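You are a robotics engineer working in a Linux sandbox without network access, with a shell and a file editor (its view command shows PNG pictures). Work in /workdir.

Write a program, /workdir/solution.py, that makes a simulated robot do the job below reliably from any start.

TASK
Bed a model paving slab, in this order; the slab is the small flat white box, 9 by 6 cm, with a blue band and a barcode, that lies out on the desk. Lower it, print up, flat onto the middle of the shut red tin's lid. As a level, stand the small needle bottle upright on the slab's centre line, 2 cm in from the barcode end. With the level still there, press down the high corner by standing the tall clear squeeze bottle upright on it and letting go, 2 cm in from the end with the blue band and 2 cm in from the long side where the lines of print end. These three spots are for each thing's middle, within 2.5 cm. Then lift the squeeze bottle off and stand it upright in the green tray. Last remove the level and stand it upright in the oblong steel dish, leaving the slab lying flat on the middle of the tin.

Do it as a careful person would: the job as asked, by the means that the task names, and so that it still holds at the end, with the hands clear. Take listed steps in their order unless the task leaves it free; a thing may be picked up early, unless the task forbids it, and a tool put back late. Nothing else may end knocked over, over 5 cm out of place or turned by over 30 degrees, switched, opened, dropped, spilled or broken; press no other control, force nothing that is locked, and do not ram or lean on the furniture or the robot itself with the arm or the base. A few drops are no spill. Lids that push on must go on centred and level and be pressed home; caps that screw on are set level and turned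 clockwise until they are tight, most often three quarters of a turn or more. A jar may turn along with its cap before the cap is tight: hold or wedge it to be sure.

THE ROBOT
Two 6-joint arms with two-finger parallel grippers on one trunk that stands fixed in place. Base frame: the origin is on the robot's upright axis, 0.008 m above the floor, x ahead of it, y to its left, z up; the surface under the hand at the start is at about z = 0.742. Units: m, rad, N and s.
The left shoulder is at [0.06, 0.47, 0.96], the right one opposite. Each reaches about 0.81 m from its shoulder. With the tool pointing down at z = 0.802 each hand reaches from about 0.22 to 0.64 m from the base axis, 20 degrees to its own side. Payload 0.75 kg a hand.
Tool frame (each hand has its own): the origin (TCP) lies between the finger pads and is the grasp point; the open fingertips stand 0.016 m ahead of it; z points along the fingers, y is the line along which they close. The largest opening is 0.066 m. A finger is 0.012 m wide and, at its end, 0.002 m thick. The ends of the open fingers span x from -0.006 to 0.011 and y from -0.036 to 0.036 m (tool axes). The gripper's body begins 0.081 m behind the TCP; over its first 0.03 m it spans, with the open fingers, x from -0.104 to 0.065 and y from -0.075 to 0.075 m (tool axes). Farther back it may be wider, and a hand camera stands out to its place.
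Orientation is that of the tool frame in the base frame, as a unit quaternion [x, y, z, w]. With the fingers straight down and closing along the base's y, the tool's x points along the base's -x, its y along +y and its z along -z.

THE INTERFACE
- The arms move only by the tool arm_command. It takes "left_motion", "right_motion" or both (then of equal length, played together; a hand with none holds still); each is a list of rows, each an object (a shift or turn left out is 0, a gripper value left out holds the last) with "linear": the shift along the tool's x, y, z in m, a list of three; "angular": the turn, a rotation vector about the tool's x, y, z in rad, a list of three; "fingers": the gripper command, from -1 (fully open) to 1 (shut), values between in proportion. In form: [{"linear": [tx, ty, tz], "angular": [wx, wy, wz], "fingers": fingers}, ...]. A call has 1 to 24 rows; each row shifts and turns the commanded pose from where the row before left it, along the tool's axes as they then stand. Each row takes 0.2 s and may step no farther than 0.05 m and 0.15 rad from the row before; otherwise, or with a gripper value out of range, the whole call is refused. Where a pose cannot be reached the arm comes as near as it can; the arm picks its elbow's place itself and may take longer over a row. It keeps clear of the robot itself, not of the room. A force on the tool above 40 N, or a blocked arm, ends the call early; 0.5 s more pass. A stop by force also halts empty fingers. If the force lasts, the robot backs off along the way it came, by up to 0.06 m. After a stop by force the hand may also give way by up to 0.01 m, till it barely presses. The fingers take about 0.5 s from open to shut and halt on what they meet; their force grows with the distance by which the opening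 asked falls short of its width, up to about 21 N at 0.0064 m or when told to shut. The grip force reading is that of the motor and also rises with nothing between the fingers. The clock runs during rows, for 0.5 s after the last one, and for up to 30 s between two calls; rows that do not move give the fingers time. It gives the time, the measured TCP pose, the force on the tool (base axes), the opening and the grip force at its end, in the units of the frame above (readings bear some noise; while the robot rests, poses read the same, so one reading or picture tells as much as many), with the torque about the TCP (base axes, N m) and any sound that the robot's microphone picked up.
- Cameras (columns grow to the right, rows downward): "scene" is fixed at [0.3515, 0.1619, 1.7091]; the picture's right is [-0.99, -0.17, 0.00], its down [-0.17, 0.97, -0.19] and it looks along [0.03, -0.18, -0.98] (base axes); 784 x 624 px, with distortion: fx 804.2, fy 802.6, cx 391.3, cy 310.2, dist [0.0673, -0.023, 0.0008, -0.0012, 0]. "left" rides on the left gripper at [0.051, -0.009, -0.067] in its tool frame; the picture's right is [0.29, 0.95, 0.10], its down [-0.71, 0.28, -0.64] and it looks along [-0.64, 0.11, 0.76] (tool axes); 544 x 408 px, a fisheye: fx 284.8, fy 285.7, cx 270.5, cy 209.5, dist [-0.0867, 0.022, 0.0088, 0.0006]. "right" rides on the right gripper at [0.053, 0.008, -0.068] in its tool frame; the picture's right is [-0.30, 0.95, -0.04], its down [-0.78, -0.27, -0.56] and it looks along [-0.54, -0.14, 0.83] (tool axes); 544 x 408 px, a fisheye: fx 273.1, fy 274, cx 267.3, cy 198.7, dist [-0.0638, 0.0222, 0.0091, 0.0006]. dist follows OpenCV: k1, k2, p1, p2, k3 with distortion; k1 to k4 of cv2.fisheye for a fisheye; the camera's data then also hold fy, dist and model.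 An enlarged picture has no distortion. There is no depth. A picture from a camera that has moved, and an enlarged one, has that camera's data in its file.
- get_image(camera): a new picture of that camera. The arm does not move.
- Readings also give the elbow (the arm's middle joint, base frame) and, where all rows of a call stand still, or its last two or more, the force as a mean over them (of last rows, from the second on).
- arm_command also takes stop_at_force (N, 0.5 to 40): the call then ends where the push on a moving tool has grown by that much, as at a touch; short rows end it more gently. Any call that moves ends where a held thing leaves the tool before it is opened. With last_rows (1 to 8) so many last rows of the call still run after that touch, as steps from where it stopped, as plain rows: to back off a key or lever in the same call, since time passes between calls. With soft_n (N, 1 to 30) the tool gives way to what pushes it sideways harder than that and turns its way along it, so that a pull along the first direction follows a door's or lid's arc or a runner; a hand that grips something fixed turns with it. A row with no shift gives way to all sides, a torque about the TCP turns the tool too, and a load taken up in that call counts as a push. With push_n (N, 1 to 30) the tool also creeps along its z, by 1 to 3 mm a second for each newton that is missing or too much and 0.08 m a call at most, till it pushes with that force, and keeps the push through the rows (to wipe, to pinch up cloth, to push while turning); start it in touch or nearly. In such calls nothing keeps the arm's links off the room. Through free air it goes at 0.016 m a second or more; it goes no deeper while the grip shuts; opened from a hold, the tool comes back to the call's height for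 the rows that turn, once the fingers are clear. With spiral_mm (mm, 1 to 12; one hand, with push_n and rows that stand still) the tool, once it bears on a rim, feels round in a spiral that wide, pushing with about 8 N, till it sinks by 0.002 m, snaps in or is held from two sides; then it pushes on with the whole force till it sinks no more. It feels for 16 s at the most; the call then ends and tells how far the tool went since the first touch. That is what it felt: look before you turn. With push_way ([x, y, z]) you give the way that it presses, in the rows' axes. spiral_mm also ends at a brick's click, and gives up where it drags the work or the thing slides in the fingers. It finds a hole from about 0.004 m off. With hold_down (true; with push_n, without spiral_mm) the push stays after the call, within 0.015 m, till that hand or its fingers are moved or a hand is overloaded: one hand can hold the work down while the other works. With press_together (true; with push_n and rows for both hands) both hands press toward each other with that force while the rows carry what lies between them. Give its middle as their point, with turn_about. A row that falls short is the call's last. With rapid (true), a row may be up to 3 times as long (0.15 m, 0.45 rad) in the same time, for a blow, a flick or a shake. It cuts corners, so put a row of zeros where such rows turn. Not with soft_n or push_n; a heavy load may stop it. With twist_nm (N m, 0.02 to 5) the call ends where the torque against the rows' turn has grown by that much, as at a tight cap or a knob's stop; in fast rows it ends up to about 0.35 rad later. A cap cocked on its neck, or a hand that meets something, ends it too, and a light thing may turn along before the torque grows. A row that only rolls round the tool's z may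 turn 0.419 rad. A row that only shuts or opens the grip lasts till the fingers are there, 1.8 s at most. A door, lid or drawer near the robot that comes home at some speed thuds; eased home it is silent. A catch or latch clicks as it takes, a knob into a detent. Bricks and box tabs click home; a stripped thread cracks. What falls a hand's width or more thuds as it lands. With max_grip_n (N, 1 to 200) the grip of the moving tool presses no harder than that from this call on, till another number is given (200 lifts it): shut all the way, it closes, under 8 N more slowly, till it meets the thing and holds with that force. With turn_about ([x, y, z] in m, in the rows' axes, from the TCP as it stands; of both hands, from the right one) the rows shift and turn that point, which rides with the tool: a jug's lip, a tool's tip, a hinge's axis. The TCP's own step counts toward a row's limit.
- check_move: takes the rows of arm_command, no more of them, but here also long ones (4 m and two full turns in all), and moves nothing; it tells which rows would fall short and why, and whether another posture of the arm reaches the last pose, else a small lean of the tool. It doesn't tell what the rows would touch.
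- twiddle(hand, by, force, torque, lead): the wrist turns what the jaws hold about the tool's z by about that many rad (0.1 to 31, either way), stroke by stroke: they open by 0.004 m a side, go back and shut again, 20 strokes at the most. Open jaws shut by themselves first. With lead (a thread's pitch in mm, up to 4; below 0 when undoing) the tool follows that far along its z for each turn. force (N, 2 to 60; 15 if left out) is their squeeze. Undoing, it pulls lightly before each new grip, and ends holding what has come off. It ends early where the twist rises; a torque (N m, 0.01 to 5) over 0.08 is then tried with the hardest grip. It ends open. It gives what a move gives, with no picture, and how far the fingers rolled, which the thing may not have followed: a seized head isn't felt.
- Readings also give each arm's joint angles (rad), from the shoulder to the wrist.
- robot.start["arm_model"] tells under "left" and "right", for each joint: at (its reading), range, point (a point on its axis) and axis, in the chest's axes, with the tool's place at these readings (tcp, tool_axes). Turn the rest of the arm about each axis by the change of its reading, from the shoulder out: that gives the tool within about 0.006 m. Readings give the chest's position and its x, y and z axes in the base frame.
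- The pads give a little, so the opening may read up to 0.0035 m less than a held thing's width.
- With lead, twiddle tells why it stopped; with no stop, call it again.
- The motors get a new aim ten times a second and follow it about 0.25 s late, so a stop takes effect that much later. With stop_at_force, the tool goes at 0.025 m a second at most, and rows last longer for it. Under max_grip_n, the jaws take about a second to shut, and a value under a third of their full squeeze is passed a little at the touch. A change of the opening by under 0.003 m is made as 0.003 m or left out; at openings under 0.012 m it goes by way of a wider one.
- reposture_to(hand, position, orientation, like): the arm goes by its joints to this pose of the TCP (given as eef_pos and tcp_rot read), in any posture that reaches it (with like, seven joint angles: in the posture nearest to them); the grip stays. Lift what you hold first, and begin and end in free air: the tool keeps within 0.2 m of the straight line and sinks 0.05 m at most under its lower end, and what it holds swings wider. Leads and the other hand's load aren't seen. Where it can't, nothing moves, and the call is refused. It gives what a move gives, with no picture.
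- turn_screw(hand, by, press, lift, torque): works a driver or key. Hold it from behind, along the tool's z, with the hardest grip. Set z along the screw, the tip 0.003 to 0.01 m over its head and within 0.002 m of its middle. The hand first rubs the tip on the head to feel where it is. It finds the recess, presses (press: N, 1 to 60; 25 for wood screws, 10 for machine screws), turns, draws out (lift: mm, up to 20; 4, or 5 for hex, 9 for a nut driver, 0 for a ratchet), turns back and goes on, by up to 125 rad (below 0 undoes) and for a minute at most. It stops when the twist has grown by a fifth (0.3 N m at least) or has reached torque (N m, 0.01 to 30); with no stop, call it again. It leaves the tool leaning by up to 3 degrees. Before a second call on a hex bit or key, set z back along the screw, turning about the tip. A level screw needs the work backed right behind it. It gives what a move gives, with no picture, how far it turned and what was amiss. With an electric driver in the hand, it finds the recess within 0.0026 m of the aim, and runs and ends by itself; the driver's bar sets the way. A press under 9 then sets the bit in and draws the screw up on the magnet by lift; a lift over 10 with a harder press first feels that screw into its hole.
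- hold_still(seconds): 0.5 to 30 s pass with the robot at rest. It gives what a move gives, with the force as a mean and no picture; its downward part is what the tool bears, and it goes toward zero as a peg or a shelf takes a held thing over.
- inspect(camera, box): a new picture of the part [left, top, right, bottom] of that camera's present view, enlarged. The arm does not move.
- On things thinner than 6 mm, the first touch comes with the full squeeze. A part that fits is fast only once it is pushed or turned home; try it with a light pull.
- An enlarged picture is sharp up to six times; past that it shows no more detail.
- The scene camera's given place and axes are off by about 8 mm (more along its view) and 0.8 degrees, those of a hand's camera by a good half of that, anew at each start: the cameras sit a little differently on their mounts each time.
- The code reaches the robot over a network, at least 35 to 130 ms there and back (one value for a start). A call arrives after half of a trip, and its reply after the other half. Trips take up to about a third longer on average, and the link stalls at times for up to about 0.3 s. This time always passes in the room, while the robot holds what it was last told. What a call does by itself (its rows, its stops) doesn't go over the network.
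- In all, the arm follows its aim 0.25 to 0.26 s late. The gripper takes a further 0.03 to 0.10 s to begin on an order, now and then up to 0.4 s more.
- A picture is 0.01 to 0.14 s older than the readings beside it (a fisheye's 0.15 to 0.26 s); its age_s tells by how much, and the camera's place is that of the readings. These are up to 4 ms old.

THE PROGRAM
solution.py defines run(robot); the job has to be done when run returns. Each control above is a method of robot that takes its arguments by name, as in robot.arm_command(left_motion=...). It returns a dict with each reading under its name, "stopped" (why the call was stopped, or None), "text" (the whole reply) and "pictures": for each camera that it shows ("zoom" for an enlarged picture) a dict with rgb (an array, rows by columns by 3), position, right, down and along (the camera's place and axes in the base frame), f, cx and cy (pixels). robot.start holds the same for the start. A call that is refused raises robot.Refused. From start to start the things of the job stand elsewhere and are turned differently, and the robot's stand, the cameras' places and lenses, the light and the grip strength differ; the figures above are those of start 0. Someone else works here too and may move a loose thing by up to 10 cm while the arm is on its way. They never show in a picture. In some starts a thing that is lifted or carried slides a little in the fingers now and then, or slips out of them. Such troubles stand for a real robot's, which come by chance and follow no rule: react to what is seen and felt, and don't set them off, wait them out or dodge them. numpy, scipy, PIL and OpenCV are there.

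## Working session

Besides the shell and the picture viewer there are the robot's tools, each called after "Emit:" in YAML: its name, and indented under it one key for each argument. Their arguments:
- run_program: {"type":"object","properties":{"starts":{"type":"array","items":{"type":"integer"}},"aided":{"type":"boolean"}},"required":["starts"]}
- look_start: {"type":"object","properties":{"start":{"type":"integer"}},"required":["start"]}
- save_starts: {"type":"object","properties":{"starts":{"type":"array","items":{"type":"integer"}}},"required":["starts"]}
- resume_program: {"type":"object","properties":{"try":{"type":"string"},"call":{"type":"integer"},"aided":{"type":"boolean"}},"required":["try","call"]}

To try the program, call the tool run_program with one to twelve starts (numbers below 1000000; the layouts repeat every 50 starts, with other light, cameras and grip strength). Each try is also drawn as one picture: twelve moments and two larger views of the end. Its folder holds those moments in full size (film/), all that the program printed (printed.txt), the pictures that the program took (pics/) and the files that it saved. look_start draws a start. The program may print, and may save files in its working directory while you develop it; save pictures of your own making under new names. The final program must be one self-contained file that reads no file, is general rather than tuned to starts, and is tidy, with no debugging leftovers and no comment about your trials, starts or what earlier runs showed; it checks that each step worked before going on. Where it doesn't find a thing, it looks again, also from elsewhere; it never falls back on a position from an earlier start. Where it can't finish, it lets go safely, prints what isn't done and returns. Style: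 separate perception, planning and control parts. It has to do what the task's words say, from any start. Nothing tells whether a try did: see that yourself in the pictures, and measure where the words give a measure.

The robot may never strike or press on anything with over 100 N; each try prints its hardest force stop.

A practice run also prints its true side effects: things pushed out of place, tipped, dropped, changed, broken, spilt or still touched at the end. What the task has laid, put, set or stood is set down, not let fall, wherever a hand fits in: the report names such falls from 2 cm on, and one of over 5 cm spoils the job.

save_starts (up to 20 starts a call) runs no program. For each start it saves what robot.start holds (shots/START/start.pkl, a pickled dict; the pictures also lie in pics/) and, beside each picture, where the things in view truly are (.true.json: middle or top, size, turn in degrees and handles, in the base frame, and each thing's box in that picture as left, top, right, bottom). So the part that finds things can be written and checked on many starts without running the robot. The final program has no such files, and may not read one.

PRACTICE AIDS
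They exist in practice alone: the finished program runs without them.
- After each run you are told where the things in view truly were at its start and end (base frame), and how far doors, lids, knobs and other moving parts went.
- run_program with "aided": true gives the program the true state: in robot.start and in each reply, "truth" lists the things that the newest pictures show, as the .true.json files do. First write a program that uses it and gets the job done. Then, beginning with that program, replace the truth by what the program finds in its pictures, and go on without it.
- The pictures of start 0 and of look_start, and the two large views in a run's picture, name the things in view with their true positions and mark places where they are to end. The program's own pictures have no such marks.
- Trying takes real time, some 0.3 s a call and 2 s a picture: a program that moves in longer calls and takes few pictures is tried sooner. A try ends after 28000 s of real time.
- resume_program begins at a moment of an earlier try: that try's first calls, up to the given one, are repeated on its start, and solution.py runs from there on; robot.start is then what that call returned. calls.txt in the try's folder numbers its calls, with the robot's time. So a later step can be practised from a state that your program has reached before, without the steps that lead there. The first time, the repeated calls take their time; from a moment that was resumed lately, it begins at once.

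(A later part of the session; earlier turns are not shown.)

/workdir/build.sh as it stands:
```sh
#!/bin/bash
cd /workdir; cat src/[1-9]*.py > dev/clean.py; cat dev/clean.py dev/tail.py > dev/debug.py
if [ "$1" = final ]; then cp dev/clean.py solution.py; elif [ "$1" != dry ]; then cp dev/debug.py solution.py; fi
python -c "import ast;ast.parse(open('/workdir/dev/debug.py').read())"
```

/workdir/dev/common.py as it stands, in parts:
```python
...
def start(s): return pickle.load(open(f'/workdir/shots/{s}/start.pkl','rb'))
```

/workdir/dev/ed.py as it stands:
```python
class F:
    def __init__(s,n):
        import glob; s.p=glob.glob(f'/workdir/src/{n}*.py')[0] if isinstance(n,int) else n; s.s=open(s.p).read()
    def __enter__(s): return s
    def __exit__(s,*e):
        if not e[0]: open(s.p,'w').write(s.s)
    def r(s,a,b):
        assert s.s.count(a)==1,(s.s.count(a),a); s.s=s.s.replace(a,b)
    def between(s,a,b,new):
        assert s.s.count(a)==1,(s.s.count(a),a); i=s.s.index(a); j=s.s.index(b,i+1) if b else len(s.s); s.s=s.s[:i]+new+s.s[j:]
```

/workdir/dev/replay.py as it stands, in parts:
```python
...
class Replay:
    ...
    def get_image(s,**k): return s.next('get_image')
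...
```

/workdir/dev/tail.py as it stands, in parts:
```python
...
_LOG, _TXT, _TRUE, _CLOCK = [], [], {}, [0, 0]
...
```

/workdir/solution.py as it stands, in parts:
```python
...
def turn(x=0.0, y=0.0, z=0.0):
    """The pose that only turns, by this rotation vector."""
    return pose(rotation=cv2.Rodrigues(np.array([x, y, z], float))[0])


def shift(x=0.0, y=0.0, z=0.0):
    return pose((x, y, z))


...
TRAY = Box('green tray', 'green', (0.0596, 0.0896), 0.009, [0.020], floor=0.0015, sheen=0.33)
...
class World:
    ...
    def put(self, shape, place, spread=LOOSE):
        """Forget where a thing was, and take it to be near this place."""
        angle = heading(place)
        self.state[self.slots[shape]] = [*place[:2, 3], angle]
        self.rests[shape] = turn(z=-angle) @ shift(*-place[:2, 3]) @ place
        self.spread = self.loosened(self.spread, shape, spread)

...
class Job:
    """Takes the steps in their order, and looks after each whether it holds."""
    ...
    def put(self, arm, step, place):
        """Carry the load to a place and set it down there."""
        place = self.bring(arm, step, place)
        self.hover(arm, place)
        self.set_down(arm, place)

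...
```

Emit:
resume_program:
  try: "020_start150"
  call: 169
  aided: true

```text
start 150: the program ran to its end; ended at 329 s after 0 calls; force stops 0; side effects: needle bottle tipped; picture: runs/021_start150/film.png
truly, at the start (base frame, m): boxed charge port middle [0.39, -0.031, 0.75], turned 106.0 degrees; red battery tin middle [0.375, 0.095, 0.76], turned 129.0 degrees; needle bottle middle [0.447, -0.158, 0.766], turned 86.0 degrees; squeeze bottle middle [0.385, 0.229, 0.785], turned -57.0 degrees; green ready tray top [0.626, 0.246, 0.743], turned 89.0 degrees; steel parts dish top [0.38, -0.151, 0.743], turned 103.0 degrees; nozzle cap middle [0.385, 0.229, 0.837], turned -57.0 degrees; battery tin lid middle [0.376, 0.097, 0.779], turned to -0.0 degrees (shut 0.0, open 100.0); needle cap middle [0.455, -0.134, 0.801], turned 86.0 degrees; steel parts dish middle [0.38, -0.151, 0.748], turned 103.0 degrees; black desk speaker middle [0.61, 0.071, 0.772], turned 119.0 degrees; green ready tray middle [0.626, 0.246, 0.752], turned 89.0 degrees; black flex cable middle [0.608, -0.1, 0.758], turned 101.0 degrees; small parts bag middle [0.611, -0.098, 0.757], its own corners [[0.632, -0.14, 0.756], [0.638, -0.061, 0.756], [0.59, -0.057, 0.756], [0.584, -0.136, 0.756]], 100% lying open
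truly, at the end (base frame, m): boxed charge port middle [0.377, 0.095, 0.787], turned 114.0 degrees; red battery tin middle [0.375, 0.095, 0.76], turned 129.0 degrees; needle bottle middle [0.52, 0.207, 0.757], turned -115.0 degrees; squeeze bottle middle [0.626, 0.241, 0.787], turned -36.0 degrees; green ready tray top [0.626, 0.246, 0.743], turned 89.0 degrees; steel parts dish top [0.38, -0.151, 0.743], turned 103.0 degrees
truly, parts that move: battery tin lid turns from 0 (shut) to 100 (open) degrees: -0 at the start, -0 to -0 on the way, -0 at the end; large box lid turns from 0 (shut) to 104 (open) degrees: 103.9 at the start, 103.9 to 103.9 on the way, 103.9 at the end
^
  File "solution.py", line 1434, in __init__
    self.arms = {hand: Arm(robot, hand, self.world) for hand in self.world.linkages}
                       ~~~^^^^^^^^^^^^^^^^^^^^^^^^^
  File "solution.py", line 1269, in __init__
    self.lens = inv(self.reading) @ View(robot.start['pictures'][hand], hand).told
                                         ~~~~~~~~~~~~~~~~~~~~~~~^^^^^^
KeyError: 'left'

calls 1 clock 329.3 cpu 0
```

```bash
cd /workdir && PYTHONPATH=dev python - <<'E'
from ed import F
with F('/workdir/dev/tail.py') as f:
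    f.r('''        _LOG.append(('start', {}, s.start))''','''        for h in ('left', 'right'):
            if h not in s.start['pictures']: s.start['pictures'][h] = robot.get_image(camera=h)['pictures'][h]
        _LOG.append(('start', {}, s.start))''')
E
./build.sh; cat >> solution.py <<'E'
_init = Job.__init__
def _i(j, r): _init(j, r); j.pressed = True
Job.__init__ = _i
E
```

```text
(no output)
```

Emit:
resume_program:
  try: "020_start150"
  call: 169
  aided: true

```text
start 150: the program ran to its end; ended at 1170 s after 304 calls; force stops 0; side effects: needle bottle tipped; picture: runs/022_start150/film.png
truly, at the start (base frame, m): boxed charge port middle [0.39, -0.031, 0.75], turned 106.0 degrees; red battery tin middle [0.375, 0.095, 0.76], turned 129.0 degrees; needle bottle middle [0.447, -0.158, 0.766], turned 86.0 degrees; squeeze bottle middle [0.385, 0.229, 0.785], turned -57.0 degrees; green ready tray top [0.626, 0.246, 0.743], turned 89.0 degrees; steel parts dish top [0.38, -0.151, 0.743], turned 103.0 degrees; nozzle cap middle [0.385, 0.229, 0.837], turned -57.0 degrees; battery tin lid middle [0.376, 0.097, 0.779], turned to -0.0 degrees (shut 0.0, open 100.0); needle cap middle [0.455, -0.134, 0.801], turned 86.0 degrees; steel parts dish middle [0.38, -0.151, 0.748], turned 103.0 degrees; black desk speaker middle [0.61, 0.071, 0.772], turned 119.0 degrees; green ready tray middle [0.626, 0.246, 0.752], turned 89.0 degrees; black flex cable middle [0.608, -0.1, 0.758], turned 101.0 degrees; small parts bag middle [0.611, -0.098, 0.757], its own corners [[0.632, -0.14, 0.756], [0.638, -0.061, 0.756], [0.59, -0.057, 0.756], [0.584, -0.136, 0.756]], 100% lying open
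truly, at the end (base frame, m): boxed charge port middle [0.377, 0.095, 0.787], turned 114.0 degrees; red battery tin middle [0.375, 0.095, 0.76], turned 129.0 degrees; needle bottle middle [0.52, 0.207, 0.757], turned -115.0 degrees; squeeze bottle middle [0.626, 0.241, 0.787], turned -36.0 degrees; green ready tray top [0.626, 0.246, 0.743], turned 89.0 degrees; steel parts dish top [0.38, -0.151, 0.743], turned 103.0 degrees
truly, parts that move: battery tin lid turns from 0 (shut) to 100 (open) degrees: -0 at the start, -0 to -0 on the way, -0 at the end; large box lid turns from 0 (shut) to 104 (open) degrees: 103.9 at the start, 103.9 to 103.9 on the way, 103.9 at the end; small box lid turns from 0 (shut) to 104 (open) degrees: 103.9 at the start, 103.9 to 103.9 on the way, 103.9 at the end; small shields drawer slides from 0 (shut) to 95 (open) mm: 0 at the start, 0 to 0 on the way, 0 at the end
Trouble: the green tray is nowhere to be seen.
Trouble: the green tray is nowhere to be seen.
Trouble: the green tray is nowhere to be seen.
Trouble: the green tray is nowhere to be seen.
Not done: the slab is still to go to the red tin.
Not done: the needle bottle is still to go to the slab.
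Not done: the squeeze bottle is still to go to the slab.
Not done: the squeeze bottle is still to go to the green tray.
Not done: the needle bottle is still to go to the steel dish.
calls 303 clock 1169.9 cpu 104
```

```bash
cd /workdir && grep -E "TROUBLE|TRUE|ADOPT|PLAN|SOUND|held|lowered|missing \['" runs/022_start150/trace.txt | sed -E 's/ +/ /g; s/, /,/g' | cut -c1-140 | head -60
```

```text
 2 329.3 ADOPT red tin [375.7,91.3,0.0] yaw 129
 6 329.3 ADOPT slab [375.9,89.1,38.0] yaw 114
 7 329.3 ADOPT steel dish [380.5,-153.3,0.0] yaw 104
 8 329.3 ADOPT squeeze bottle [625.7,237.4,0.0] yaw -0
 17 329.3 ADOPT needle bottle [487.2,190.9,10.1] yaw -24
 17 329.3 survey missing ['green tray'] desk 0.7458 red[0,-4] sla[0,-4]
 19 329.3 survey missing ['green tray'] desk 0.7461 red[1,-3] sla[2,-4]
 96 582.4 survey missing ['green tray'] desk 0.7416 red[-8,0] sla[-7,-1] ste[-7,0] squ[-8,0] nee[-62,24]
 98 582.4 survey missing ['green tray'] desk 0.7416 red[-8,0] sla[-7,-1] ste[-7,0] squ[-8,0] nee[-62,24]
166 778.1 survey missing ['green tray'] desk 0.7414 red[-8,0] sla[-7,-1] ste[-7,0] squ[-8,0] nee[-62,24]
168 778.1 survey missing ['green tray'] desk 0.7414 red[-8,0] sla[-7,-1] ste[-7,0] squ[-8,0] nee[-62,24]
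236 974.2 survey missing ['green tray'] desk 0.7412 red[-8,0] sla[-7,-1] ste[-7,0] squ[-8,0] nee[-61,24]
238 974.2 survey missing ['green tray'] desk 0.7412 red[-8,0] sla[-7,-1] ste[-7,1] squ[-8,0] nee[-61,24]
```

```bash
cd /workdir && ./build.sh; cat >> solution.py <<'E'
_init = Job.__init__
def _i(j, r): _init(j, r); j.pressed = True; j.world.put(TRAY, shift(0.626, 0.242) @ turn(z=np.radians(89)))
Job.__init__ = _i
REPEATS = 2
E
```

```text
(no output)
```

Emit:
resume_program:
  try: "020_start150"
  call: 169
  aided: true

```text
start 150: the program ran to its end; ended at 536 s after 104 calls; force stops 0; side effects: none; picture: runs/023_start150/film.png
truly, at the start (base frame, m): boxed charge port middle [0.39, -0.031, 0.75], turned 106.0 degrees; red battery tin middle [0.375, 0.095, 0.76], turned 129.0 degrees; needle bottle middle [0.447, -0.158, 0.766], turned 86.0 degrees; squeeze bottle middle [0.385, 0.229, 0.785], turned -57.0 degrees; green ready tray top [0.626, 0.246, 0.743], turned 89.0 degrees; steel parts dish top [0.38, -0.151, 0.743], turned 103.0 degrees; nozzle cap middle [0.385, 0.229, 0.837], turned -57.0 degrees; battery tin lid middle [0.376, 0.097, 0.779], turned to -0.0 degrees (shut 0.0, open 100.0); needle cap middle [0.455, -0.134, 0.801], turned 86.0 degrees; steel parts dish middle [0.38, -0.151, 0.748], turned 103.0 degrees; black desk speaker middle [0.61, 0.071, 0.772], turned 119.0 degrees; green ready tray middle [0.626, 0.246, 0.752], turned 89.0 degrees; black flex cable middle [0.608, -0.1, 0.758], turned 101.0 degrees; small parts bag middle [0.611, -0.098, 0.757], its own corners [[0.632, -0.14, 0.756], [0.638, -0.061, 0.756], [0.59, -0.057, 0.756], [0.584, -0.136, 0.756]], 100% lying open
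truly, at the end (base frame, m): boxed charge port middle [0.377, 0.095, 0.787], turned 114.0 degrees; red battery tin middle [0.375, 0.095, 0.76], turned 129.0 degrees; needle bottle middle [0.379, -0.178, 0.767], turned 96.0 degrees; squeeze bottle middle [0.627, 0.241, 0.787], turned -36.0 degrees; steel parts dish top [0.38, -0.151, 0.743], turned 103.0 degrees; needle cap middle [0.382, -0.153, 0.802], turned 96.0 degrees
truly, parts that move: battery tin lid turns from 0 (shut) to 100 (open) degrees: -0 at the start, -0 to -0 on the way, -0 at the end; large box lid turns from 0 (shut) to 104 (open) degrees: 103.9 at the start, 103.9 to 103.9 on the way, 103.9 at the end; small box lid turns from 0 (shut) to 104 (open) degrees: 103.9 at the start, 103.9 to 103.9 on the way, 103.9 at the end
Done.
calls 103 clock 535.5 cpu 67
```

```bash
cd /workdir && grep -E "TROUBLE|TRUE|ADOPT|PLAN|SOUND|held|lowered|missing \['" runs/023_start150/trace.txt | sed -E 's/ +/ /g; s/, /,/g' | cut -c1-140 | head -60
```

```text
 2 329.3 ADOPT red tin [377.3,91.5,0.0] yaw -51
 3 329.3 ADOPT slab [378.5,90.1,38.0] yaw 114
 4 329.3 ADOPT steel dish [382.5,-156.7,0.0] yaw 104
 12 329.3 ADOPT squeeze bottle [626.9,236.2,1.5] yaw 89
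 22 329.3 ADOPT needle bottle [488.3,189.2,10.1] yaw -24
 22 329.3 PLAN needle bottle left cost 31.1 ('lean 90',[-0.3,-8.9,16.5],'from',[488.3,189.2,10.1],'to',[300.0,0.0,10.1])
 31 385.7 PLAN needle bottle left cost 29.5 ('lean 90',[-0.3,-8.9,16.5],'from',[487.4,200.0,10.1],'to',[300.0,0.0,10.1])
 44 413.7 TRUE needle cap [0.545,0.174,0.751] yaw -113.0 tilt 90
 45 416.3 TRUE needle cap [0.545,0.176,0.779] yaw -114.0 tilt 91
 46 416.3 held ([-0.9,0.4,-1.5],[-0.7,0.4,-1.2])
 47 421.9 TRUE needle cap [0.438,0.032,0.851] yaw -140.0 tilt 91
 48 425.5 TRUE needle cap [0.32,-0.058,0.782] yaw -161.0 tilt 91
 49 425.5 held ([-0.4,-0.3,0.5],[-0.7,0.1,0.6])
 50 429.4 TRUE needle cap [0.323,-0.053,0.757] yaw -160.0 tilt 91
 51 431.4 TRUE needle cap [0.322,-0.057,0.759] yaw -160.0 tilt 90
 52 434.0 TRUE needle cap [0.325,-0.058,0.752] yaw -159.0 tilt 90
 54 434.8 held ([0.2,-0.2,0.2],[-0.7,0.3,-0.1])
 54 434.8 lowered off [-0.7,-0.7,1.6] tilt 0.5
 63 452.9 PLAN needle bottle right cost 12.8 ('lean 40',[-0.3,-9.7,19.1],'from',[301.3,-1.6,10.1],'to',[378.0,-148.5,1.0])
 72 471.2 PLAN needle bottle right cost 12.7 ('lean 40',[-0.3,-9.7,19.1],'from',[301.0,-2.0,10.1],'to',[377.6,-148.9,1.0])
 84 498.1 TRUE needle cap [0.325,-0.059,0.778] yaw -159.0 tilt 90
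 85 498.1 held ([-0.0,0.4,-2.4],[0.9,-1.2,-1.4])
 86 504.2 TRUE needle cap [0.336,-0.109,0.846] yaw 149.0 tilt 55
 87 509.1 TRUE needle cap [0.379,-0.149,0.836] yaw 95.0 tilt 1
 88 509.1 held ([0.3,-0.2,0.7],[0.1,0.0,-0.3])
 89 512.8 TRUE needle cap [0.382,-0.15,0.807] yaw 100.0 tilt 1
 90 515.4 TRUE needle cap [0.382,-0.15,0.802] yaw 100.0 tilt 0
 92 516.2 held ([-3.1,-0.1,3.0],[-0.6,0.0,1.0])
 92 516.2 lowered off [1.6,-1.0,1.3] tilt 0.5
 93 519.5 TRUE needle cap [0.382,-0.153,0.802] yaw 96.0 tilt 0
```

```bash
cd /workdir && ./build.sh; tail -1 solution.py | cut -c1-60
```

```text
_wrap(Planner, 'drag', lambda r, p: r.hand and _say('PLAN dr
```

Emit:
run_program:
  starts: [162,163,164,165,166,167,168,169,170,171,172,173]
  aided: true

```text
start 162: the program ran to its end; ended at 420 s after 216 calls; force stops 0; side effects: none; picture: runs/024_start162/film.png
truly, at the start (base frame, m): boxed charge port middle [0.395, 0.004, 0.762], turned 86.0 degrees; red battery tin middle [0.408, 0.147, 0.772], turned 115.0 degrees; needle bottle middle [0.456, -0.165, 0.778], turned 94.0 degrees; squeeze bottle middle [0.328, 0.338, 0.797], turned -176.0 degrees; green ready tray top [0.591, 0.261, 0.756], turned 79.0 degrees; steel parts dish top [0.352, -0.137, 0.756], turned 92.0 degrees; battery tin lid middle [0.41, 0.148, 0.791], turned to -0.0 degrees (shut 0.0, open 100.0); nozzle cap middle [0.328, 0.338, 0.85], turned -176.0 degrees; black desk speaker middle [0.6, 0.091, 0.813], turned 160.0 degrees; steel parts dish middle [0.352, -0.137, 0.76], turned 92.0 degrees; needle cap middle [0.461, -0.14, 0.813], turned 94.0 degrees; green ready tray middle [0.591, 0.261, 0.764], turned 79.0 degrees; black flex cable middle [0.582, -0.085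, 0.77], turned 99.0 degrees; small parts bag middle [0.586, -0.084, 0.769], its own corners [[0.605, -0.126, 0.769], [0.614, -0.047, 0.769], [0.567, -0.041, 0.769], [0.557, -0.121, 0.769]], 100% lying open; glass solvent dish middle [0.717, 0.141, 0.766], turned 105.0 degrees; screen warming plate middle [0.629, 0.457, 0.786], turned 87.0 degrees
truly, at the end (base frame, m): boxed charge port middle [0.408, 0.143, 0.8], turned 86.0 degrees; needle bottle middle [0.374, -0.155, 0.78], turned 163.0 degrees; squeeze bottle middle [0.59, 0.258, 0.799], turned 178.0 degrees; steel parts dish top [0.352, -0.137, 0.756], turned 92.0 degrees; needle cap middle [0.352, -0.142, 0.815], turned 163.0 degrees
truly, parts that move: battery tin lid turns from 0 (shut) to 100 (open) degrees: -0 at the start, -0 to -0 on the way, -0 at the end; large box lid turns from 0 (shut) to 104 (open) degrees: 103.9 at the start, 103.9 to 103.9 on the way, 103.9 at the end
Done.
calls 217 clock 419.1 cpu 43

start 163: the program ran to its end; ended at 396 s after 195 calls; force stops 0; side effects: none; picture: runs/024_start163/film.png
truly, at the start (base frame, m): boxed charge port middle [0.57, 0.705, 0.767], turned 146.0 degrees; red battery tin middle [0.357, 0.763, 0.777], turned 71.0 degrees; needle bottle middle [0.655, 0.669, 0.783], turned 139.0 degrees; squeeze bottle middle [0.217, 0.974, 0.802], turned 90.0 degrees; green ready tray top [0.417, 1.064, 0.761], turned 151.0 degrees; steel parts dish top [0.523, 0.616, 0.76], turned 149.0 degrees; steel parts dish middle [0.523, 0.616, 0.765], turned 149.0 degrees; battery tin lid middle [0.359, 0.762, 0.796], turned to -0.0 degrees (shut 0.0, open 100.0); needle cap middle [0.641, 0.69, 0.818], turned 139.0 degrees
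truly, at the end (base frame, m): boxed charge port middle [0.358, 0.762, 0.805], turned 146.0 degrees; red battery tin middle [0.358, 0.763, 0.777], turned 71.0 degrees; needle bottle middle [0.535, 0.637, 0.785], turned -96.0 degrees; squeeze bottle middle [0.406, 1.039, 0.804], turned 110.0 degrees; green ready tray top [0.417, 1.064, 0.761], turned 151.0 degrees; steel parts dish top [0.523, 0.616, 0.76], turned 149.0 degrees
truly, parts that move: battery tin lid turns from 0 (shut) to 100 (open) degrees: -0 at the start, -0 to -0 on the way, -0 at the end; large box lid turns from 0 (shut) to 104 (open) degrees: 103.9 at the start, 103.9 to 103.9 on the way, 103.9 at the end; small box lid turns from 0 (shut) to 104 (open) degrees: 103.9 at the start, 103.9 to 103.9 on the way, 103.9 at the end
Done.
calls 196 clock 395.9 cpu 32

start 164: the program ran to its end; ended at 849 s after 326 calls; force stops 0; side effects: none; picture: runs/024_start164/film.png
truly, at the start (base frame, m): boxed charge port middle [0.515, -0.019, 0.756], turned 101.0 degrees; red battery tin middle [0.467, 0.096, 0.766], turned 155.0 degrees; needle bottle middle [0.463, -0.242, 0.772], turned 105.0 degrees; squeeze bottle middle [0.419, 0.267, 0.791], turned -53.0 degrees; green ready tray top [0.628, 0.245, 0.75], turned 72.0 degrees; steel parts dish top [0.378, -0.152, 0.75], turned 73.0 degrees; nozzle cap middle [0.419, 0.267, 0.844], turned -53.0 degrees; needle cap middle [0.462, -0.217, 0.807], turned 105.0 degrees; steel parts dish middle [0.378, -0.152, 0.754], turned 73.0 degrees; battery tin lid middle [0.467, 0.098, 0.785], turned to -0.0 degrees (shut 0.0, open 100.0); black flex cable middle [0.629, -0.096, 0.764], turned 101.0 degrees; small parts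 bag middle [0.632, -0.095, 0.763], its own corners [[0.653, -0.137, 0.763], [0.66, -0.058, 0.763], [0.612, -0.053, 0.763], [0.605, -0.133, 0.763]], 100% lying open; black desk speaker middle [0.628, 0.076, 0.784], turned 40.0 degrees; green ready tray middle [0.628, 0.245, 0.758], turned 72.0 degrees; large box lid middle [0.678, -0.296, 0.824], turned to 103.9 degrees (shut 0.0, open 104.0); tablet screen middle [0.68, -0.117, 0.76], turned 89.0 degrees
truly, at the end (base frame, m): boxed charge port middle [0.515, -0.019, 0.756], turned 101.0 degrees; red battery tin middle [0.467, 0.096, 0.766], turned 155.0 degrees; needle bottle middle [0.463, -0.242, 0.772], turned 105.0 degrees; squeeze bottle middle [0.419, 0.267, 0.791], turned -53.0 degrees; green ready tray top [0.628, 0.245, 0.75], turned 72.0 degrees; steel parts dish top [0.378, -0.152, 0.75], turned 73.0 degrees; nozzle cap middle [0.419, 0.267, 0.844], turned -53.0 degrees
truly, parts that move: battery tin lid turns from 0 (shut) to 100 (open) degrees: -0 at the start, -0 to -0 on the way, -0 at the end; large box lid turns from 0 (shut) to 104 (open) degrees: 103.9 at the start, 103.9 to 103.9 on the way, 103.9 at the end; small box lid turns from 0 (shut) to 104 (open) degrees: 103.9 at the start, 103.9 to 103.9 on the way, 103.9 at the end; small shields drawer slides from 0 (shut) to 95 (open) mm: 0 at the start, 0 to 0 on the way, 0 at the end; activator contact arm turns from -2 (shut) to 105 (open) degrees: 105 at the start, 105 to 105 on the way, 105 at the end
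Trouble: the slab is nowhere to be seen.
Trouble: the slab is nowhere to be seen.
Trouble: the slab is nowhere to be seen.
Trouble: the slab is nowhere to be seen.
Not done: the slab is still to go to the red tin.
Not done: the needle bottle is still to go to the slab.
Not done: the squeeze bottle is still to go to the slab.
Not done: the squeeze bottle is still to go to the green tray.
Not done: the needle bottle is still to go to the steel dish.
calls 327 clock 849.4 cpu 78

start 165: the program ran to its end; ended at 420 s after 213 calls; force stops 0; side effects: none; picture: runs/024_start165/film.png
truly, at the start (base frame, m): boxed charge port middle [0.466, -0.001, 0.765], turned 100.0 degrees; red battery tin middle [0.411, 0.125, 0.775], turned 150.0 degrees; needle bottle middle [0.449, -0.142, 0.781], turned 101.0 degrees; squeeze bottle middle [0.305, 0.267, 0.8], turned -158.0 degrees; green ready tray top [0.584, 0.253, 0.759], turned 91.0 degrees; steel parts dish top [0.352, -0.136, 0.758], turned 108.0 degrees; nozzle cap middle [0.305, 0.267, 0.852], turned -158.0 degrees; green ready tray middle [0.584, 0.253, 0.767], turned 91.0 degrees; battery tin lid middle [0.412, 0.127, 0.794], turned to -0.0 degrees (shut 0.0, open 100.0); screen warming plate middle [0.612, 0.456, 0.789], turned 91.0 degrees; black desk speaker middle [0.604, 0.083, 0.81], turned 120.0 degrees; needle cap middle [0.45, -0.117, 0.816], turned 101.0 degrees; steel parts dish middle [0.352, -0.136, 0.763], turned 108.0 degrees; glass solvent dish middle [0.725, 0.166, 0.769], turned 84.0 degrees; nylon pry stick middle [0.78, 0.284, 0.759], turned -175.0 degrees; spare phone screen middle [0.774, 0.439, 0.759], turned -179.0 degrees
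truly, at the end (base frame, m): boxed charge port middle [0.411, 0.128, 0.803], turned 100.0 degrees; red battery tin middle [0.411, 0.125, 0.775], turned 150.0 degrees; needle bottle middle [0.368, -0.158, 0.782], turned 144.0 degrees; squeeze bottle middle [0.587, 0.253, 0.802], turned -143.0 degrees; steel parts dish top [0.352, -0.136, 0.758], turned 108.0 degrees; needle cap middle [0.352, -0.138, 0.817], turned 144.0 degrees; steel parts dish middle [0.352, -0.136, 0.763], turned 108.0 degrees
truly, parts that move: battery tin lid turns from 0 (shut) to 100 (open) degrees: -0 at the start, -0 to -0 on the way, -0 at the end
Done.
calls 214 clock 419.6 cpu 43

start 166: the program ran to its end; ended at 445 s after 234 calls; force stops 0; side effects: none; picture: runs/024_start166/film.png
truly, at the start (base frame, m): boxed charge port middle [0.306, -0.064, 0.759], turned 92.0 degrees; red battery tin middle [0.309, 0.098, 0.769], turned 9.0 degrees; needle bottle middle [0.287, -0.289, 0.775], turned 90.0 degrees; squeeze bottle middle [0.401, 0.146, 0.794], turned 109.0 degrees; green ready tray top [0.547, 0.233, 0.753], turned 86.0 degrees; steel parts dish top [0.314, -0.182, 0.752], turned 96.0 degrees; nozzle cap middle [0.401, 0.146, 0.847], turned 109.0 degrees; battery tin lid middle [0.31, 0.096, 0.788], turned to -0.0 degrees (shut 0.0, open 100.0); needle cap middle [0.293, -0.265, 0.81], turned 90.0 degrees; steel parts dish middle [0.314, -0.182, 0.757], turned 96.0 degrees; black desk speaker middle [0.532, 0.063, 0.784], turned 93.0 degrees; black flex cable middle [0.543, -0.112, 0.767], turned 102.0 degrees; small parts bag middle [0.547, -0.11, 0.765], its own corners [[0.569, -0.152, 0.765], [0.573, -0.072, 0.765], [0.525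, -0.069, 0.765], [0.521, -0.149, 0.765]], 100% lying open; large box lid middle [0.599, -0.309, 0.827], turned to 103.9 degrees (shut 0.0, open 104.0); green ready tray middle [0.547, 0.233, 0.761], turned 86.0 degrees; tablet screen middle [0.595, -0.13, 0.763], turned 90.0 degrees
truly, at the end (base frame, m): boxed charge port middle [0.314, 0.101, 0.797], turned 93.0 degrees; red battery tin middle [0.31, 0.098, 0.769], turned 9.0 degrees; needle bottle middle [0.306, -0.157, 0.777], turned -55.0 degrees; squeeze bottle middle [0.548, 0.23, 0.796], turned 45.0 degrees; steel parts dish top [0.314, -0.181, 0.752], turned 96.0 degrees; needle cap middle [0.315, -0.18, 0.812], turned -55.0 degrees; battery tin lid middle [0.31, 0.096, 0.788], turned to -0.0 degrees (shut 0.0, open 100.0); steel parts dish middle [0.314, -0.181, 0.757], turned 96.0 degrees
truly, parts that move: battery tin lid turns from 0 (shut) to 100 (open) degrees: -0 at the start, -0 to -0 on the way, -0 at the end; large box lid turns from 0 (shut) to 104 (open) degrees: 103.9 at the start, 103.9 to 103.9 on the way, 103.9 at the end; small box lid turns from 0 (shut) to 104 (open) degrees: 103.9 at the start, 103.9 to 103.9 on the way, 103.9 at the end
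Trouble: the fingers don't get down beside the slab.
Trouble: the needle bottle slid in the fingers.
Done.
calls 235 clock 444.7 cpu 44

start 167: the program ran to its end; ended at 218 s after 117 calls; force stops 0; side effects: screw dish is still touched; boxed charge port is still touched; picture: runs/024_start167/film.png
truly, at the start (base frame, m): boxed charge port middle [0.495, -0.123, 0.759], turned 93.0 degrees; red battery tin middle [0.485, 0.046, 0.769], turned 126.0 degrees; needle bottle middle [0.43, -0.273, 0.775], turned 74.0 degrees; squeeze bottle middle [0.383, 0.191, 0.794], turned 179.0 degrees; green ready tray top [0.636, 0.238, 0.753], turned 104.0 degrees; steel parts dish top [0.392, -0.14, 0.752], turned 84.0 degrees; nozzle cap middle [0.383, 0.191, 0.847], turned 179.0 degrees; needle cap middle [0.443, -0.251, 0.81], turned 74.0 degrees; steel parts dish middle [0.392, -0.14, 0.757], turned 84.0 degrees; battery tin lid middle [0.487, 0.047, 0.788], turned to -0.0 degrees (shut 0.0, open 100.0); black flex cable middle [0.636, -0.093, 0.767], turned 101.0 degrees; small parts bag middle [0.64, -0.092, 0.766], its own corners [[0.66, -0.134, 0.765], [0.667, -0.054, 0.765], [0.619, -0.05, 0.765], [0.612, -0.13, 0.765]], 100% lying open; large box lid middle [0.687, -0.292, 0.827], turned to 103.9 degrees (shut 0.0, open 104.0); black desk speaker middle [0.635, 0.082, 0.786], turned 83.0 degrees; tablet screen middle [0.688, -0.113, 0.763], turned 89.0 degrees; earpiece speaker middle [0.697, -0.124, 0.767], turned 67.0 degrees
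truly, at the end (base frame, m): boxed charge port middle [0.435, -0.118, 0.77], turned 95.0 degrees; red battery tin middle [0.485, 0.046, 0.769], turned 126.0 degrees; needle bottle middle [0.43, -0.273, 0.775], turned 74.0 degrees; squeeze bottle middle [0.383, 0.191, 0.794], turned 179.0 degrees; green ready tray top [0.636, 0.238, 0.753], turned 104.0 degrees; steel parts dish top [0.361, -0.142, 0.752], turned 94.0 degrees; steel parts dish middle [0.361, -0.142, 0.757], turned 94.0 degrees; needle cap middle [0.443, -0.251, 0.81], turned 74.0 degrees; battery tin lid middle [0.487, 0.047, 0.788], turned to -0.0 degrees (shut 0.0, open 100.0); black flex cable middle [0.636, -0.093, 0.767], turned 101.0 degrees; small parts bag middle [0.64, -0.092, 0.766], its own corners [[0.66, -0.134, 0.765], [0.667, -0.054, 0.765], [0.619, -0.05, 0.765], [0.612, -0.13, 0.765]], 100% lying open; tablet screen middle [0.688, -0.113, 0.763], turned 89.0 degrees; tablet housing middle [0.692, -0.114, 0.756], turned 89.0 degrees; earpiece speaker middle [0.697, -0.124, 0.767], turned 67.0 degrees; black desk speaker middle [0.635, 0.082, 0.786], turned 83.0 degrees; white parts bag middle [0.711, -0.093, 0.766], its own corners [[0.724, -0.166, 0.766], [0.762, -0.039, 0.766], [0.697, -0.02, 0.765], [0.659, -0.146, 0.766]], 100% lying open
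truly, parts that move: battery tin lid turns from 0 (shut) to 100 (open) degrees: -0 at the start, -0 to -0 on the way, -0 at the end; large box lid turns from 0 (shut) to 104 (open) degrees: 103.9 at the start, 103.9 to 103.9 on the way, 103.9 at the end
Trouble: the slab slid in the fingers.
Trouble: the slab slid in the fingers.
Trouble: the slab slid in the fingers.
Trouble: the slab doesn't come to rest.
Trouble: no way to set the slab down.
Trouble: no way to set the slab down.
Trouble: no way to set the slab down.
Trouble: no way to set the slab down.
Trouble: no way to set the slab down.
Trouble: no way to set the slab down.
Trouble: no way to set the slab down.
Not done: the slab is still to go to the red tin.
Not done: the needle bottle is still to go to the slab.
Not done: the squeeze bottle is still to go to the slab.
Not done: the squeeze bottle is still to go to the green tray.
Not done: the needle bottle is still to go to the steel dish.
calls 118 clock 218.1 cpu 24

start 168: the program ran to its end; ended at 347 s after 171 calls; force stops 0; side effects: none; picture: runs/024_start168/film.png
truly, at the start (base frame, m): boxed charge port middle [0.445, -0.053, 0.751], turned 101.0 degrees; red battery tin middle [0.343, 0.047, 0.761], turned 92.0 degrees; needle bottle middle [0.376, -0.166, 0.767], turned 106.0 degrees; squeeze bottle middle [0.326, 0.216, 0.786], turned -127.0 degrees; green ready tray top [0.534, 0.249, 0.745], turned 102.0 degrees; steel parts dish top [0.311, -0.155, 0.745], turned 74.0 degrees; nozzle cap middle [0.326, 0.216, 0.839], turned -127.0 degrees; needle cap middle [0.375, -0.14, 0.802], turned 106.0 degrees; battery tin lid middle [0.345, 0.047, 0.78], turned to -0.0 degrees (shut 0.0, open 100.0);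 steel parts dish middle [0.311, -0.155, 0.749], turned 74.0 degrees; black desk speaker middle [0.541, 0.087, 0.779], turned 42.0 degrees; black flex cable middle [0.542, -0.091, 0.76], turned 102.0 degrees; small parts bag middle [0.545, -0.09, 0.758], its own corners [[0.566, -0.132, 0.758], [0.572, -0.052, 0.758], [0.524, -0.049, 0.758], [0.519, -0.129, 0.758]], 100% lying open; green ready tray middle [0.534, 0.249, 0.753], turned 102.0 degrees; large box lid middle [0.595, -0.29, 0.819], turned to 103.9 degrees (shut 0.0, open 104.0); tablet screen middle [0.593, -0.111, 0.756], turned 90.0 degrees
truly, at the end (base frame, m): boxed charge port middle [0.345, 0.049, 0.789], turned 101.0 degrees; red battery tin middle [0.343, 0.047, 0.761], turned 92.0 degrees; needle bottle middle [0.294, -0.172, 0.769], turned 61.0 degrees; squeeze bottle middle [0.535, 0.25, 0.788], turned -93.0 degrees; steel parts dish top [0.311, -0.155, 0.745], turned 74.0 degrees; needle cap middle [0.311, -0.154, 0.804], turned 61.0 degrees; steel parts dish middle [0.311, -0.155, 0.749], turned 74.0 degrees
truly, parts that move: battery tin lid turns from 0 (shut) to 100 (open) degrees: -0 at the start, -0 to -0 on the way, -0 at the end; large box lid turns from 0 (shut) to 104 (open) degrees: 103.9 at the start, 103.9 to 103.9 on the way, 103.9 at the end
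Done.
calls 172 clock 346.3 cpu 36

start 169: the program ran to its end; ended at 355 s after 173 calls; force stops 0; side effects: none; picture: runs/024_start169/film.png
truly, at the start (base frame, m): boxed charge port middle [0.46, -0.007, 0.757], turned 85.0 degrees; red battery tin middle [0.416, 0.114, 0.767], turned 58.0 degrees; needle bottle middle [0.399, -0.251, 0.773], turned 96.0 degrees; squeeze bottle middle [0.385, 0.24, 0.792], turned -63.0 degrees; green ready tray top [0.652, 0.255, 0.751], turned 95.0 degrees; steel parts dish top [0.39, -0.15, 0.75], turned 83.0 degrees; nozzle cap middle [0.385, 0.24, 0.844], turned -63.0 degrees; needle cap middle [0.403, -0.226, 0.808], turned 96.0 degrees; battery tin lid middle [0.418, 0.113, 0.786], turned to -0.0 degrees (shut 0.0, open 100.0); steel parts dish middle [0.39, -0.15, 0.755], turned 83.0 degrees; black desk speaker middle [0.646, 0.089, 0.801], turned 149.0 degrees; green ready tray middle [0.652, 0.255, 0.759], turned 95.0 degrees; black flex cable middle [0.638, -0.091, 0.765], turned 101.0 degrees; small parts bag middle [0.641, -0.09, 0.764], its own corners [[0.662, -0.131, 0.764], [0.668, -0.052, 0.764], [0.62, -0.048, 0.764], [0.614, -0.128, 0.763]], 100% lying open; large box lid middle [0.69, -0.289, 0.825], turned to 103.9 degrees (shut 0.0, open 104.0); tablet screen middle [0.689, -0.11, 0.761], turned 89.0 degrees
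truly, at the end (base frame, m): boxed charge port middle [0.419, 0.112, 0.795], turned 85.0 degrees; red battery tin middle [0.416, 0.114, 0.767], turned 58.0 degrees; needle bottle middle [0.37, -0.134, 0.774], turned -21.0 degrees; squeeze bottle middle [0.653, 0.253, 0.794], turned -49.0 degrees; green ready tray top [0.652, 0.255, 0.751], turned 95.0 degrees; steel parts dish top [0.39, -0.15, 0.75], turned 83.0 degrees
truly, parts that move: battery tin lid turns from 0 (shut) to 100 (open) degrees: -0 at the start, -0 to -0 on the way, -0 at the end; large box lid turns from 0 (shut) to 104 (open) degrees: 103.9 at the start, 103.9 to 103.9 on the way, 103.9 at the end; small box lid turns from 0 (shut) to 104 (open) degrees: 103.9 at the start, 103.9 to 103.9 on the way, 103.9 at the end
Done.
calls 174 clock 354.2 cpu 39

start 170: the program ran to its end; ended at 442 s after 227 calls; force stops 0; side effects: none; picture: runs/024_start170/film.png
truly, at the start (base frame, m): boxed charge port middle [0.486, -0.137, 0.749], turned 81.0 degrees; red battery tin middle [0.426, 0.019, 0.759], turned 72.0 degrees; needle bottle middle [0.482, -0.226, 0.765], turned 77.0 degrees; squeeze bottle middle [0.394, 0.143, 0.784], turned 151.0 degrees; green ready tray top [0.646, 0.179, 0.743], turned 81.0 degrees; steel parts dish top [0.374, -0.186, 0.743], turned 68.0 degrees; nozzle cap middle [0.394, 0.143, 0.837], turned 151.0 degrees; battery tin lid middle [0.428, 0.018, 0.778], turned to -0.0 degrees (shut 0.0, open 100.0); needle cap middle [0.493, -0.203, 0.8], turned 77.0 degrees; steel parts dish middle [0.374, -0.186, 0.747], turned 68.0 degrees; black desk speaker middle [0.634, 0.011, 0.773], turned 84.0 degrees; green ready tray middle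 [0.646, 0.179, 0.751], turned 81.0 degrees; black flex cable middle [0.617, -0.158, 0.757], turned 97.0 degrees; small parts bag middle [0.621, -0.157, 0.756], its own corners [[0.638, -0.2, 0.756], [0.651, -0.121, 0.756], [0.603, -0.113, 0.756], [0.591, -0.192, 0.756]], 100% lying open; large box lid middle [0.653, -0.36, 0.817], turned to 103.9 degrees (shut 0.0, open 104.0); tablet screen middle [0.667, -0.181, 0.753], turned 85.0 degrees
truly, at the end (base frame, m): boxed charge port middle [0.426, 0.022, 0.787], turned 90.0 degrees; red battery tin middle [0.426, 0.019, 0.759], turned 72.0 degrees; needle bottle middle [0.397, -0.193, 0.767], turned 167.0 degrees; squeeze bottle middle [0.619, 0.198, 0.786], turned 175.0 degrees; green ready tray top [0.646, 0.179, 0.743], turned 81.0 degrees; steel parts dish top [0.374, -0.186, 0.743], turned 68.0 degrees; needle cap middle [0.375, -0.182, 0.802], turned 167.0 degrees
truly, parts that move: battery tin lid turns from 0 (shut) to 100 (open) degrees: -0 at the start, -0 to -0 on the way, -0 at the end; large box lid turns from 0 (shut) to 104 (open) degrees: 103.9 at the start, 103.9 to 103.9 on the way, 103.9 at the end; warming plate dial turns from 0 (shut) to 270 (open) degrees: 0 at the start, 0 to 0 on the way, 0 at the end
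Trouble: the slab has moved.
Trouble: the squeeze bottle slid in the fingers.
Done.
calls 228 clock 441.9 cpu 48

start 171: the program ran to its end; ended at 345 s after 175 calls; force stops 0; side effects: none; picture: runs/024_start171/film.png
truly, at the start (base frame, m): boxed charge port middle [0.37, -0.018, 0.75], turned 70.0 degrees; red battery tin middle [0.428, 0.096, 0.76], turned 26.0 degrees; needle bottle middle [0.399, -0.229, 0.766], turned 96.0 degrees; squeeze bottle middle [0.342, 0.288, 0.785], turned 4.0 degrees; green ready tray top [0.592, 0.245, 0.744], turned 101.0 degrees; steel parts dish top [0.343, -0.141, 0.744], turned 93.0 degrees; needle cap middle [0.402, -0.204, 0.801], turned 96.0 degrees; nozzle cap middle [0.342, 0.288, 0.838], turned 4.0 degrees; steel parts dish middle [0.343, -0.141, 0.748], turned 93.0 degrees; battery tin lid middle [0.429, 0.094, 0.779], turned to -0.0 degrees (shut 0.0, open 100.0); black flex cable middle [0.573, -0.091, 0.759], turned 99.0 degrees; small parts bag middle [0.576, -0.09, 0.758], its own corners [[0.596, -0.132, 0.758], [0.605, -0.053, 0.758], [0.557, -0.047, 0.758], [0.548, -0.127, 0.757]], 100% lying open; black desk speaker middle [0.589, 0.083, 0.776], turned 90.0 degrees; large box lid middle [0.618, -0.291, 0.818], turned to 103.9 degrees (shut 0.0, open 104.0); tablet screen middle [0.624, -0.112, 0.755], turned 87.0 degrees; earpiece speaker middle [0.633, -0.123, 0.759], turned 66.0 degrees
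truly, at the end (base frame, m): boxed charge port middle [0.428, 0.096, 0.788], turned 70.0 degrees; red battery tin middle [0.429, 0.096, 0.76], turned 26.0 degrees; needle bottle middle [0.369, -0.146, 0.768], turned -173.0 degrees; squeeze bottle middle [0.59, 0.243, 0.787], turned 17.0 degrees; green ready tray top [0.592, 0.245, 0.744], turned 101.0 degrees; steel parts dish top [0.343, -0.141, 0.744], turned 93.0 degrees; needle cap middle [0.344, -0.143, 0.803], turned -173.0 degrees; steel parts dish middle [0.343, -0.141, 0.748], turned 93.0 degrees
truly, parts that move: battery tin lid turns from 0 (shut) to 100 (open) degrees: -0 at the start, -0 to -0 on the way, -0 at the end; large box lid turns from 0 (shut) to 104 (open) degrees: 103.9 at the start, 103.9 to 103.9 on the way, 103.9 at the end; small box lid turns from 0 (shut) to 104 (open) degrees: 103.9 at the start, 103.9 to 103.9 on the way, 103.9 at the end; warming plate dial turns from 0 (shut) to 270 (open) degrees: 0 at the start, 0 to 0 on the way, 0 at the end
Done.
calls 176 clock 344.4 cpu 38

start 172: the program ran to its end; ended at 375 s after 175 calls; force stops 0; side effects: none; picture: runs/024_start172/film.png
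truly, at the start (base frame, m): boxed charge port middle [0.707, 0.494, 0.766], turned 144.0 degrees; red battery tin middle [0.47, 0.563, 0.776], turned 94.0 degrees; needle bottle middle [0.76, 0.352, 0.782], turned 117.0 degrees; squeeze bottle middle [0.309, 0.627, 0.801], turned -63.0 degrees; green ready tray top [0.54, 0.833, 0.76], turned 144.0 degrees; steel parts dish top [0.649, 0.379, 0.759], turned 123.0 degrees; nozzle cap middle [0.309, 0.627, 0.854], turned -63.0 degrees; battery tin lid middle [0.473, 0.563, 0.795], turned to -0.0 degrees (shut 0.0, open 100.0); steel parts dish middle [0.649, 0.379, 0.764], turned 123.0 degrees
truly, at the end (base frame, m): boxed charge port middle [0.471, 0.565, 0.804], turned 144.0 degrees; red battery tin middle [0.471, 0.563, 0.776], turned 94.0 degrees; needle bottle middle [0.66, 0.401, 0.783], turned -101.0 degrees; squeeze bottle middle [0.539, 0.836, 0.803], turned -63.0 degrees; green ready tray top [0.54, 0.834, 0.76], turned 144.0 degrees; steel parts dish top [0.649, 0.379, 0.759], turned 123.0 degrees
truly, parts that move: battery tin lid turns from 0 (shut) to 100 (open) degrees: -0 at the start, -0 to -0 on the way, -0 at the end; large box lid turns from 0 (shut) to 104 (open) degrees: 103.9 at the start, 103.9 to 103.9 on the way, 103.9 at the end; small box lid turns from 0 (shut) to 104 (open) degrees: 103.9 at the start, 103.9 to 103.9 on the way, 103.9 at the end
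Done.
calls 176 clock 374.3 cpu 33

start 173: the program ran to its end; ended at 511 s after 254 calls; force stops 0; side effects: none; picture: runs/024_start173/film.png
truly, at the start (base frame, m): boxed charge port middle [0.508, -0.107, 0.752], turned 91.0 degrees; red battery tin middle [0.459, 0.121, 0.762], turned 107.0 degrees; needle bottle middle [0.469, -0.209, 0.768], turned 86.0 degrees; squeeze bottle middle [0.389, 0.269, 0.787], turned -18.0 degrees; green ready tray top [0.611, 0.256, 0.745], turned 81.0 degrees; steel parts dish top [0.389, -0.14, 0.745], turned 105.0 degrees; nozzle cap middle [0.389, 0.269, 0.839], turned -18.0 degrees; battery tin lid middle [0.461, 0.121, 0.781], turned to -0.0 degrees (shut 0.0, open 100.0); needle cap middle [0.477, -0.185, 0.803], turned 86.0 degrees; steel parts dish middle [0.389, -0.14, 0.75], turned 105.0 degrees; black desk speaker middle [0.629, 0.1, 0.777], turned 43.0 degrees; green ready tray middle [0.611, 0.256, 0.754], turned 81.0 degrees; black flex cable middle [0.613, -0.075, 0.759], turned 102.0 degrees; small parts bag middle [0.617, -0.073, 0.758], its own corners [[0.639, -0.115, 0.758], [0.643, -0.035, 0.758], [0.595, -0.032, 0.758], [0.591, -0.112, 0.758]], 100% lying open; large box lid middle [0.669, -0.272, 0.819], turned to 103.9 degrees (shut 0.0, open 104.0); tablet screen middle [0.665, -0.093, 0.755], turned 90.0 degrees
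truly, at the end (base frame, m): boxed charge port middle [0.459, 0.119, 0.789], turned 92.0 degrees; red battery tin middle [0.46, 0.121, 0.762], turned 107.0 degrees; needle bottle middle [0.402, -0.165, 0.769], turned 132.0 degrees; squeeze bottle middle [0.611, 0.255, 0.789], turned -35.0 degrees; green ready tray top [0.611, 0.256, 0.745], turned 81.0 degrees; steel parts dish top [0.389, -0.14, 0.745], turned 105.0 degrees
truly, parts that move: battery tin lid turns from 0 (shut) to 100 (open) degrees: -0 at the start, -0 to -0 on the way, -0 at the end; large box lid turns from 0 (shut) to 104 (open) degrees: 103.9 at the start, 103.9 to 103.9 on the way, 103.9 at the end; small box lid turns from 0 (shut) to 104 (open) degrees: 103.9 at the start, 103.9 to 103.9 on the way, 103.9 at the end
Trouble: the slab has moved.
Done.
calls 255 clock 510.3 cpu 55
```

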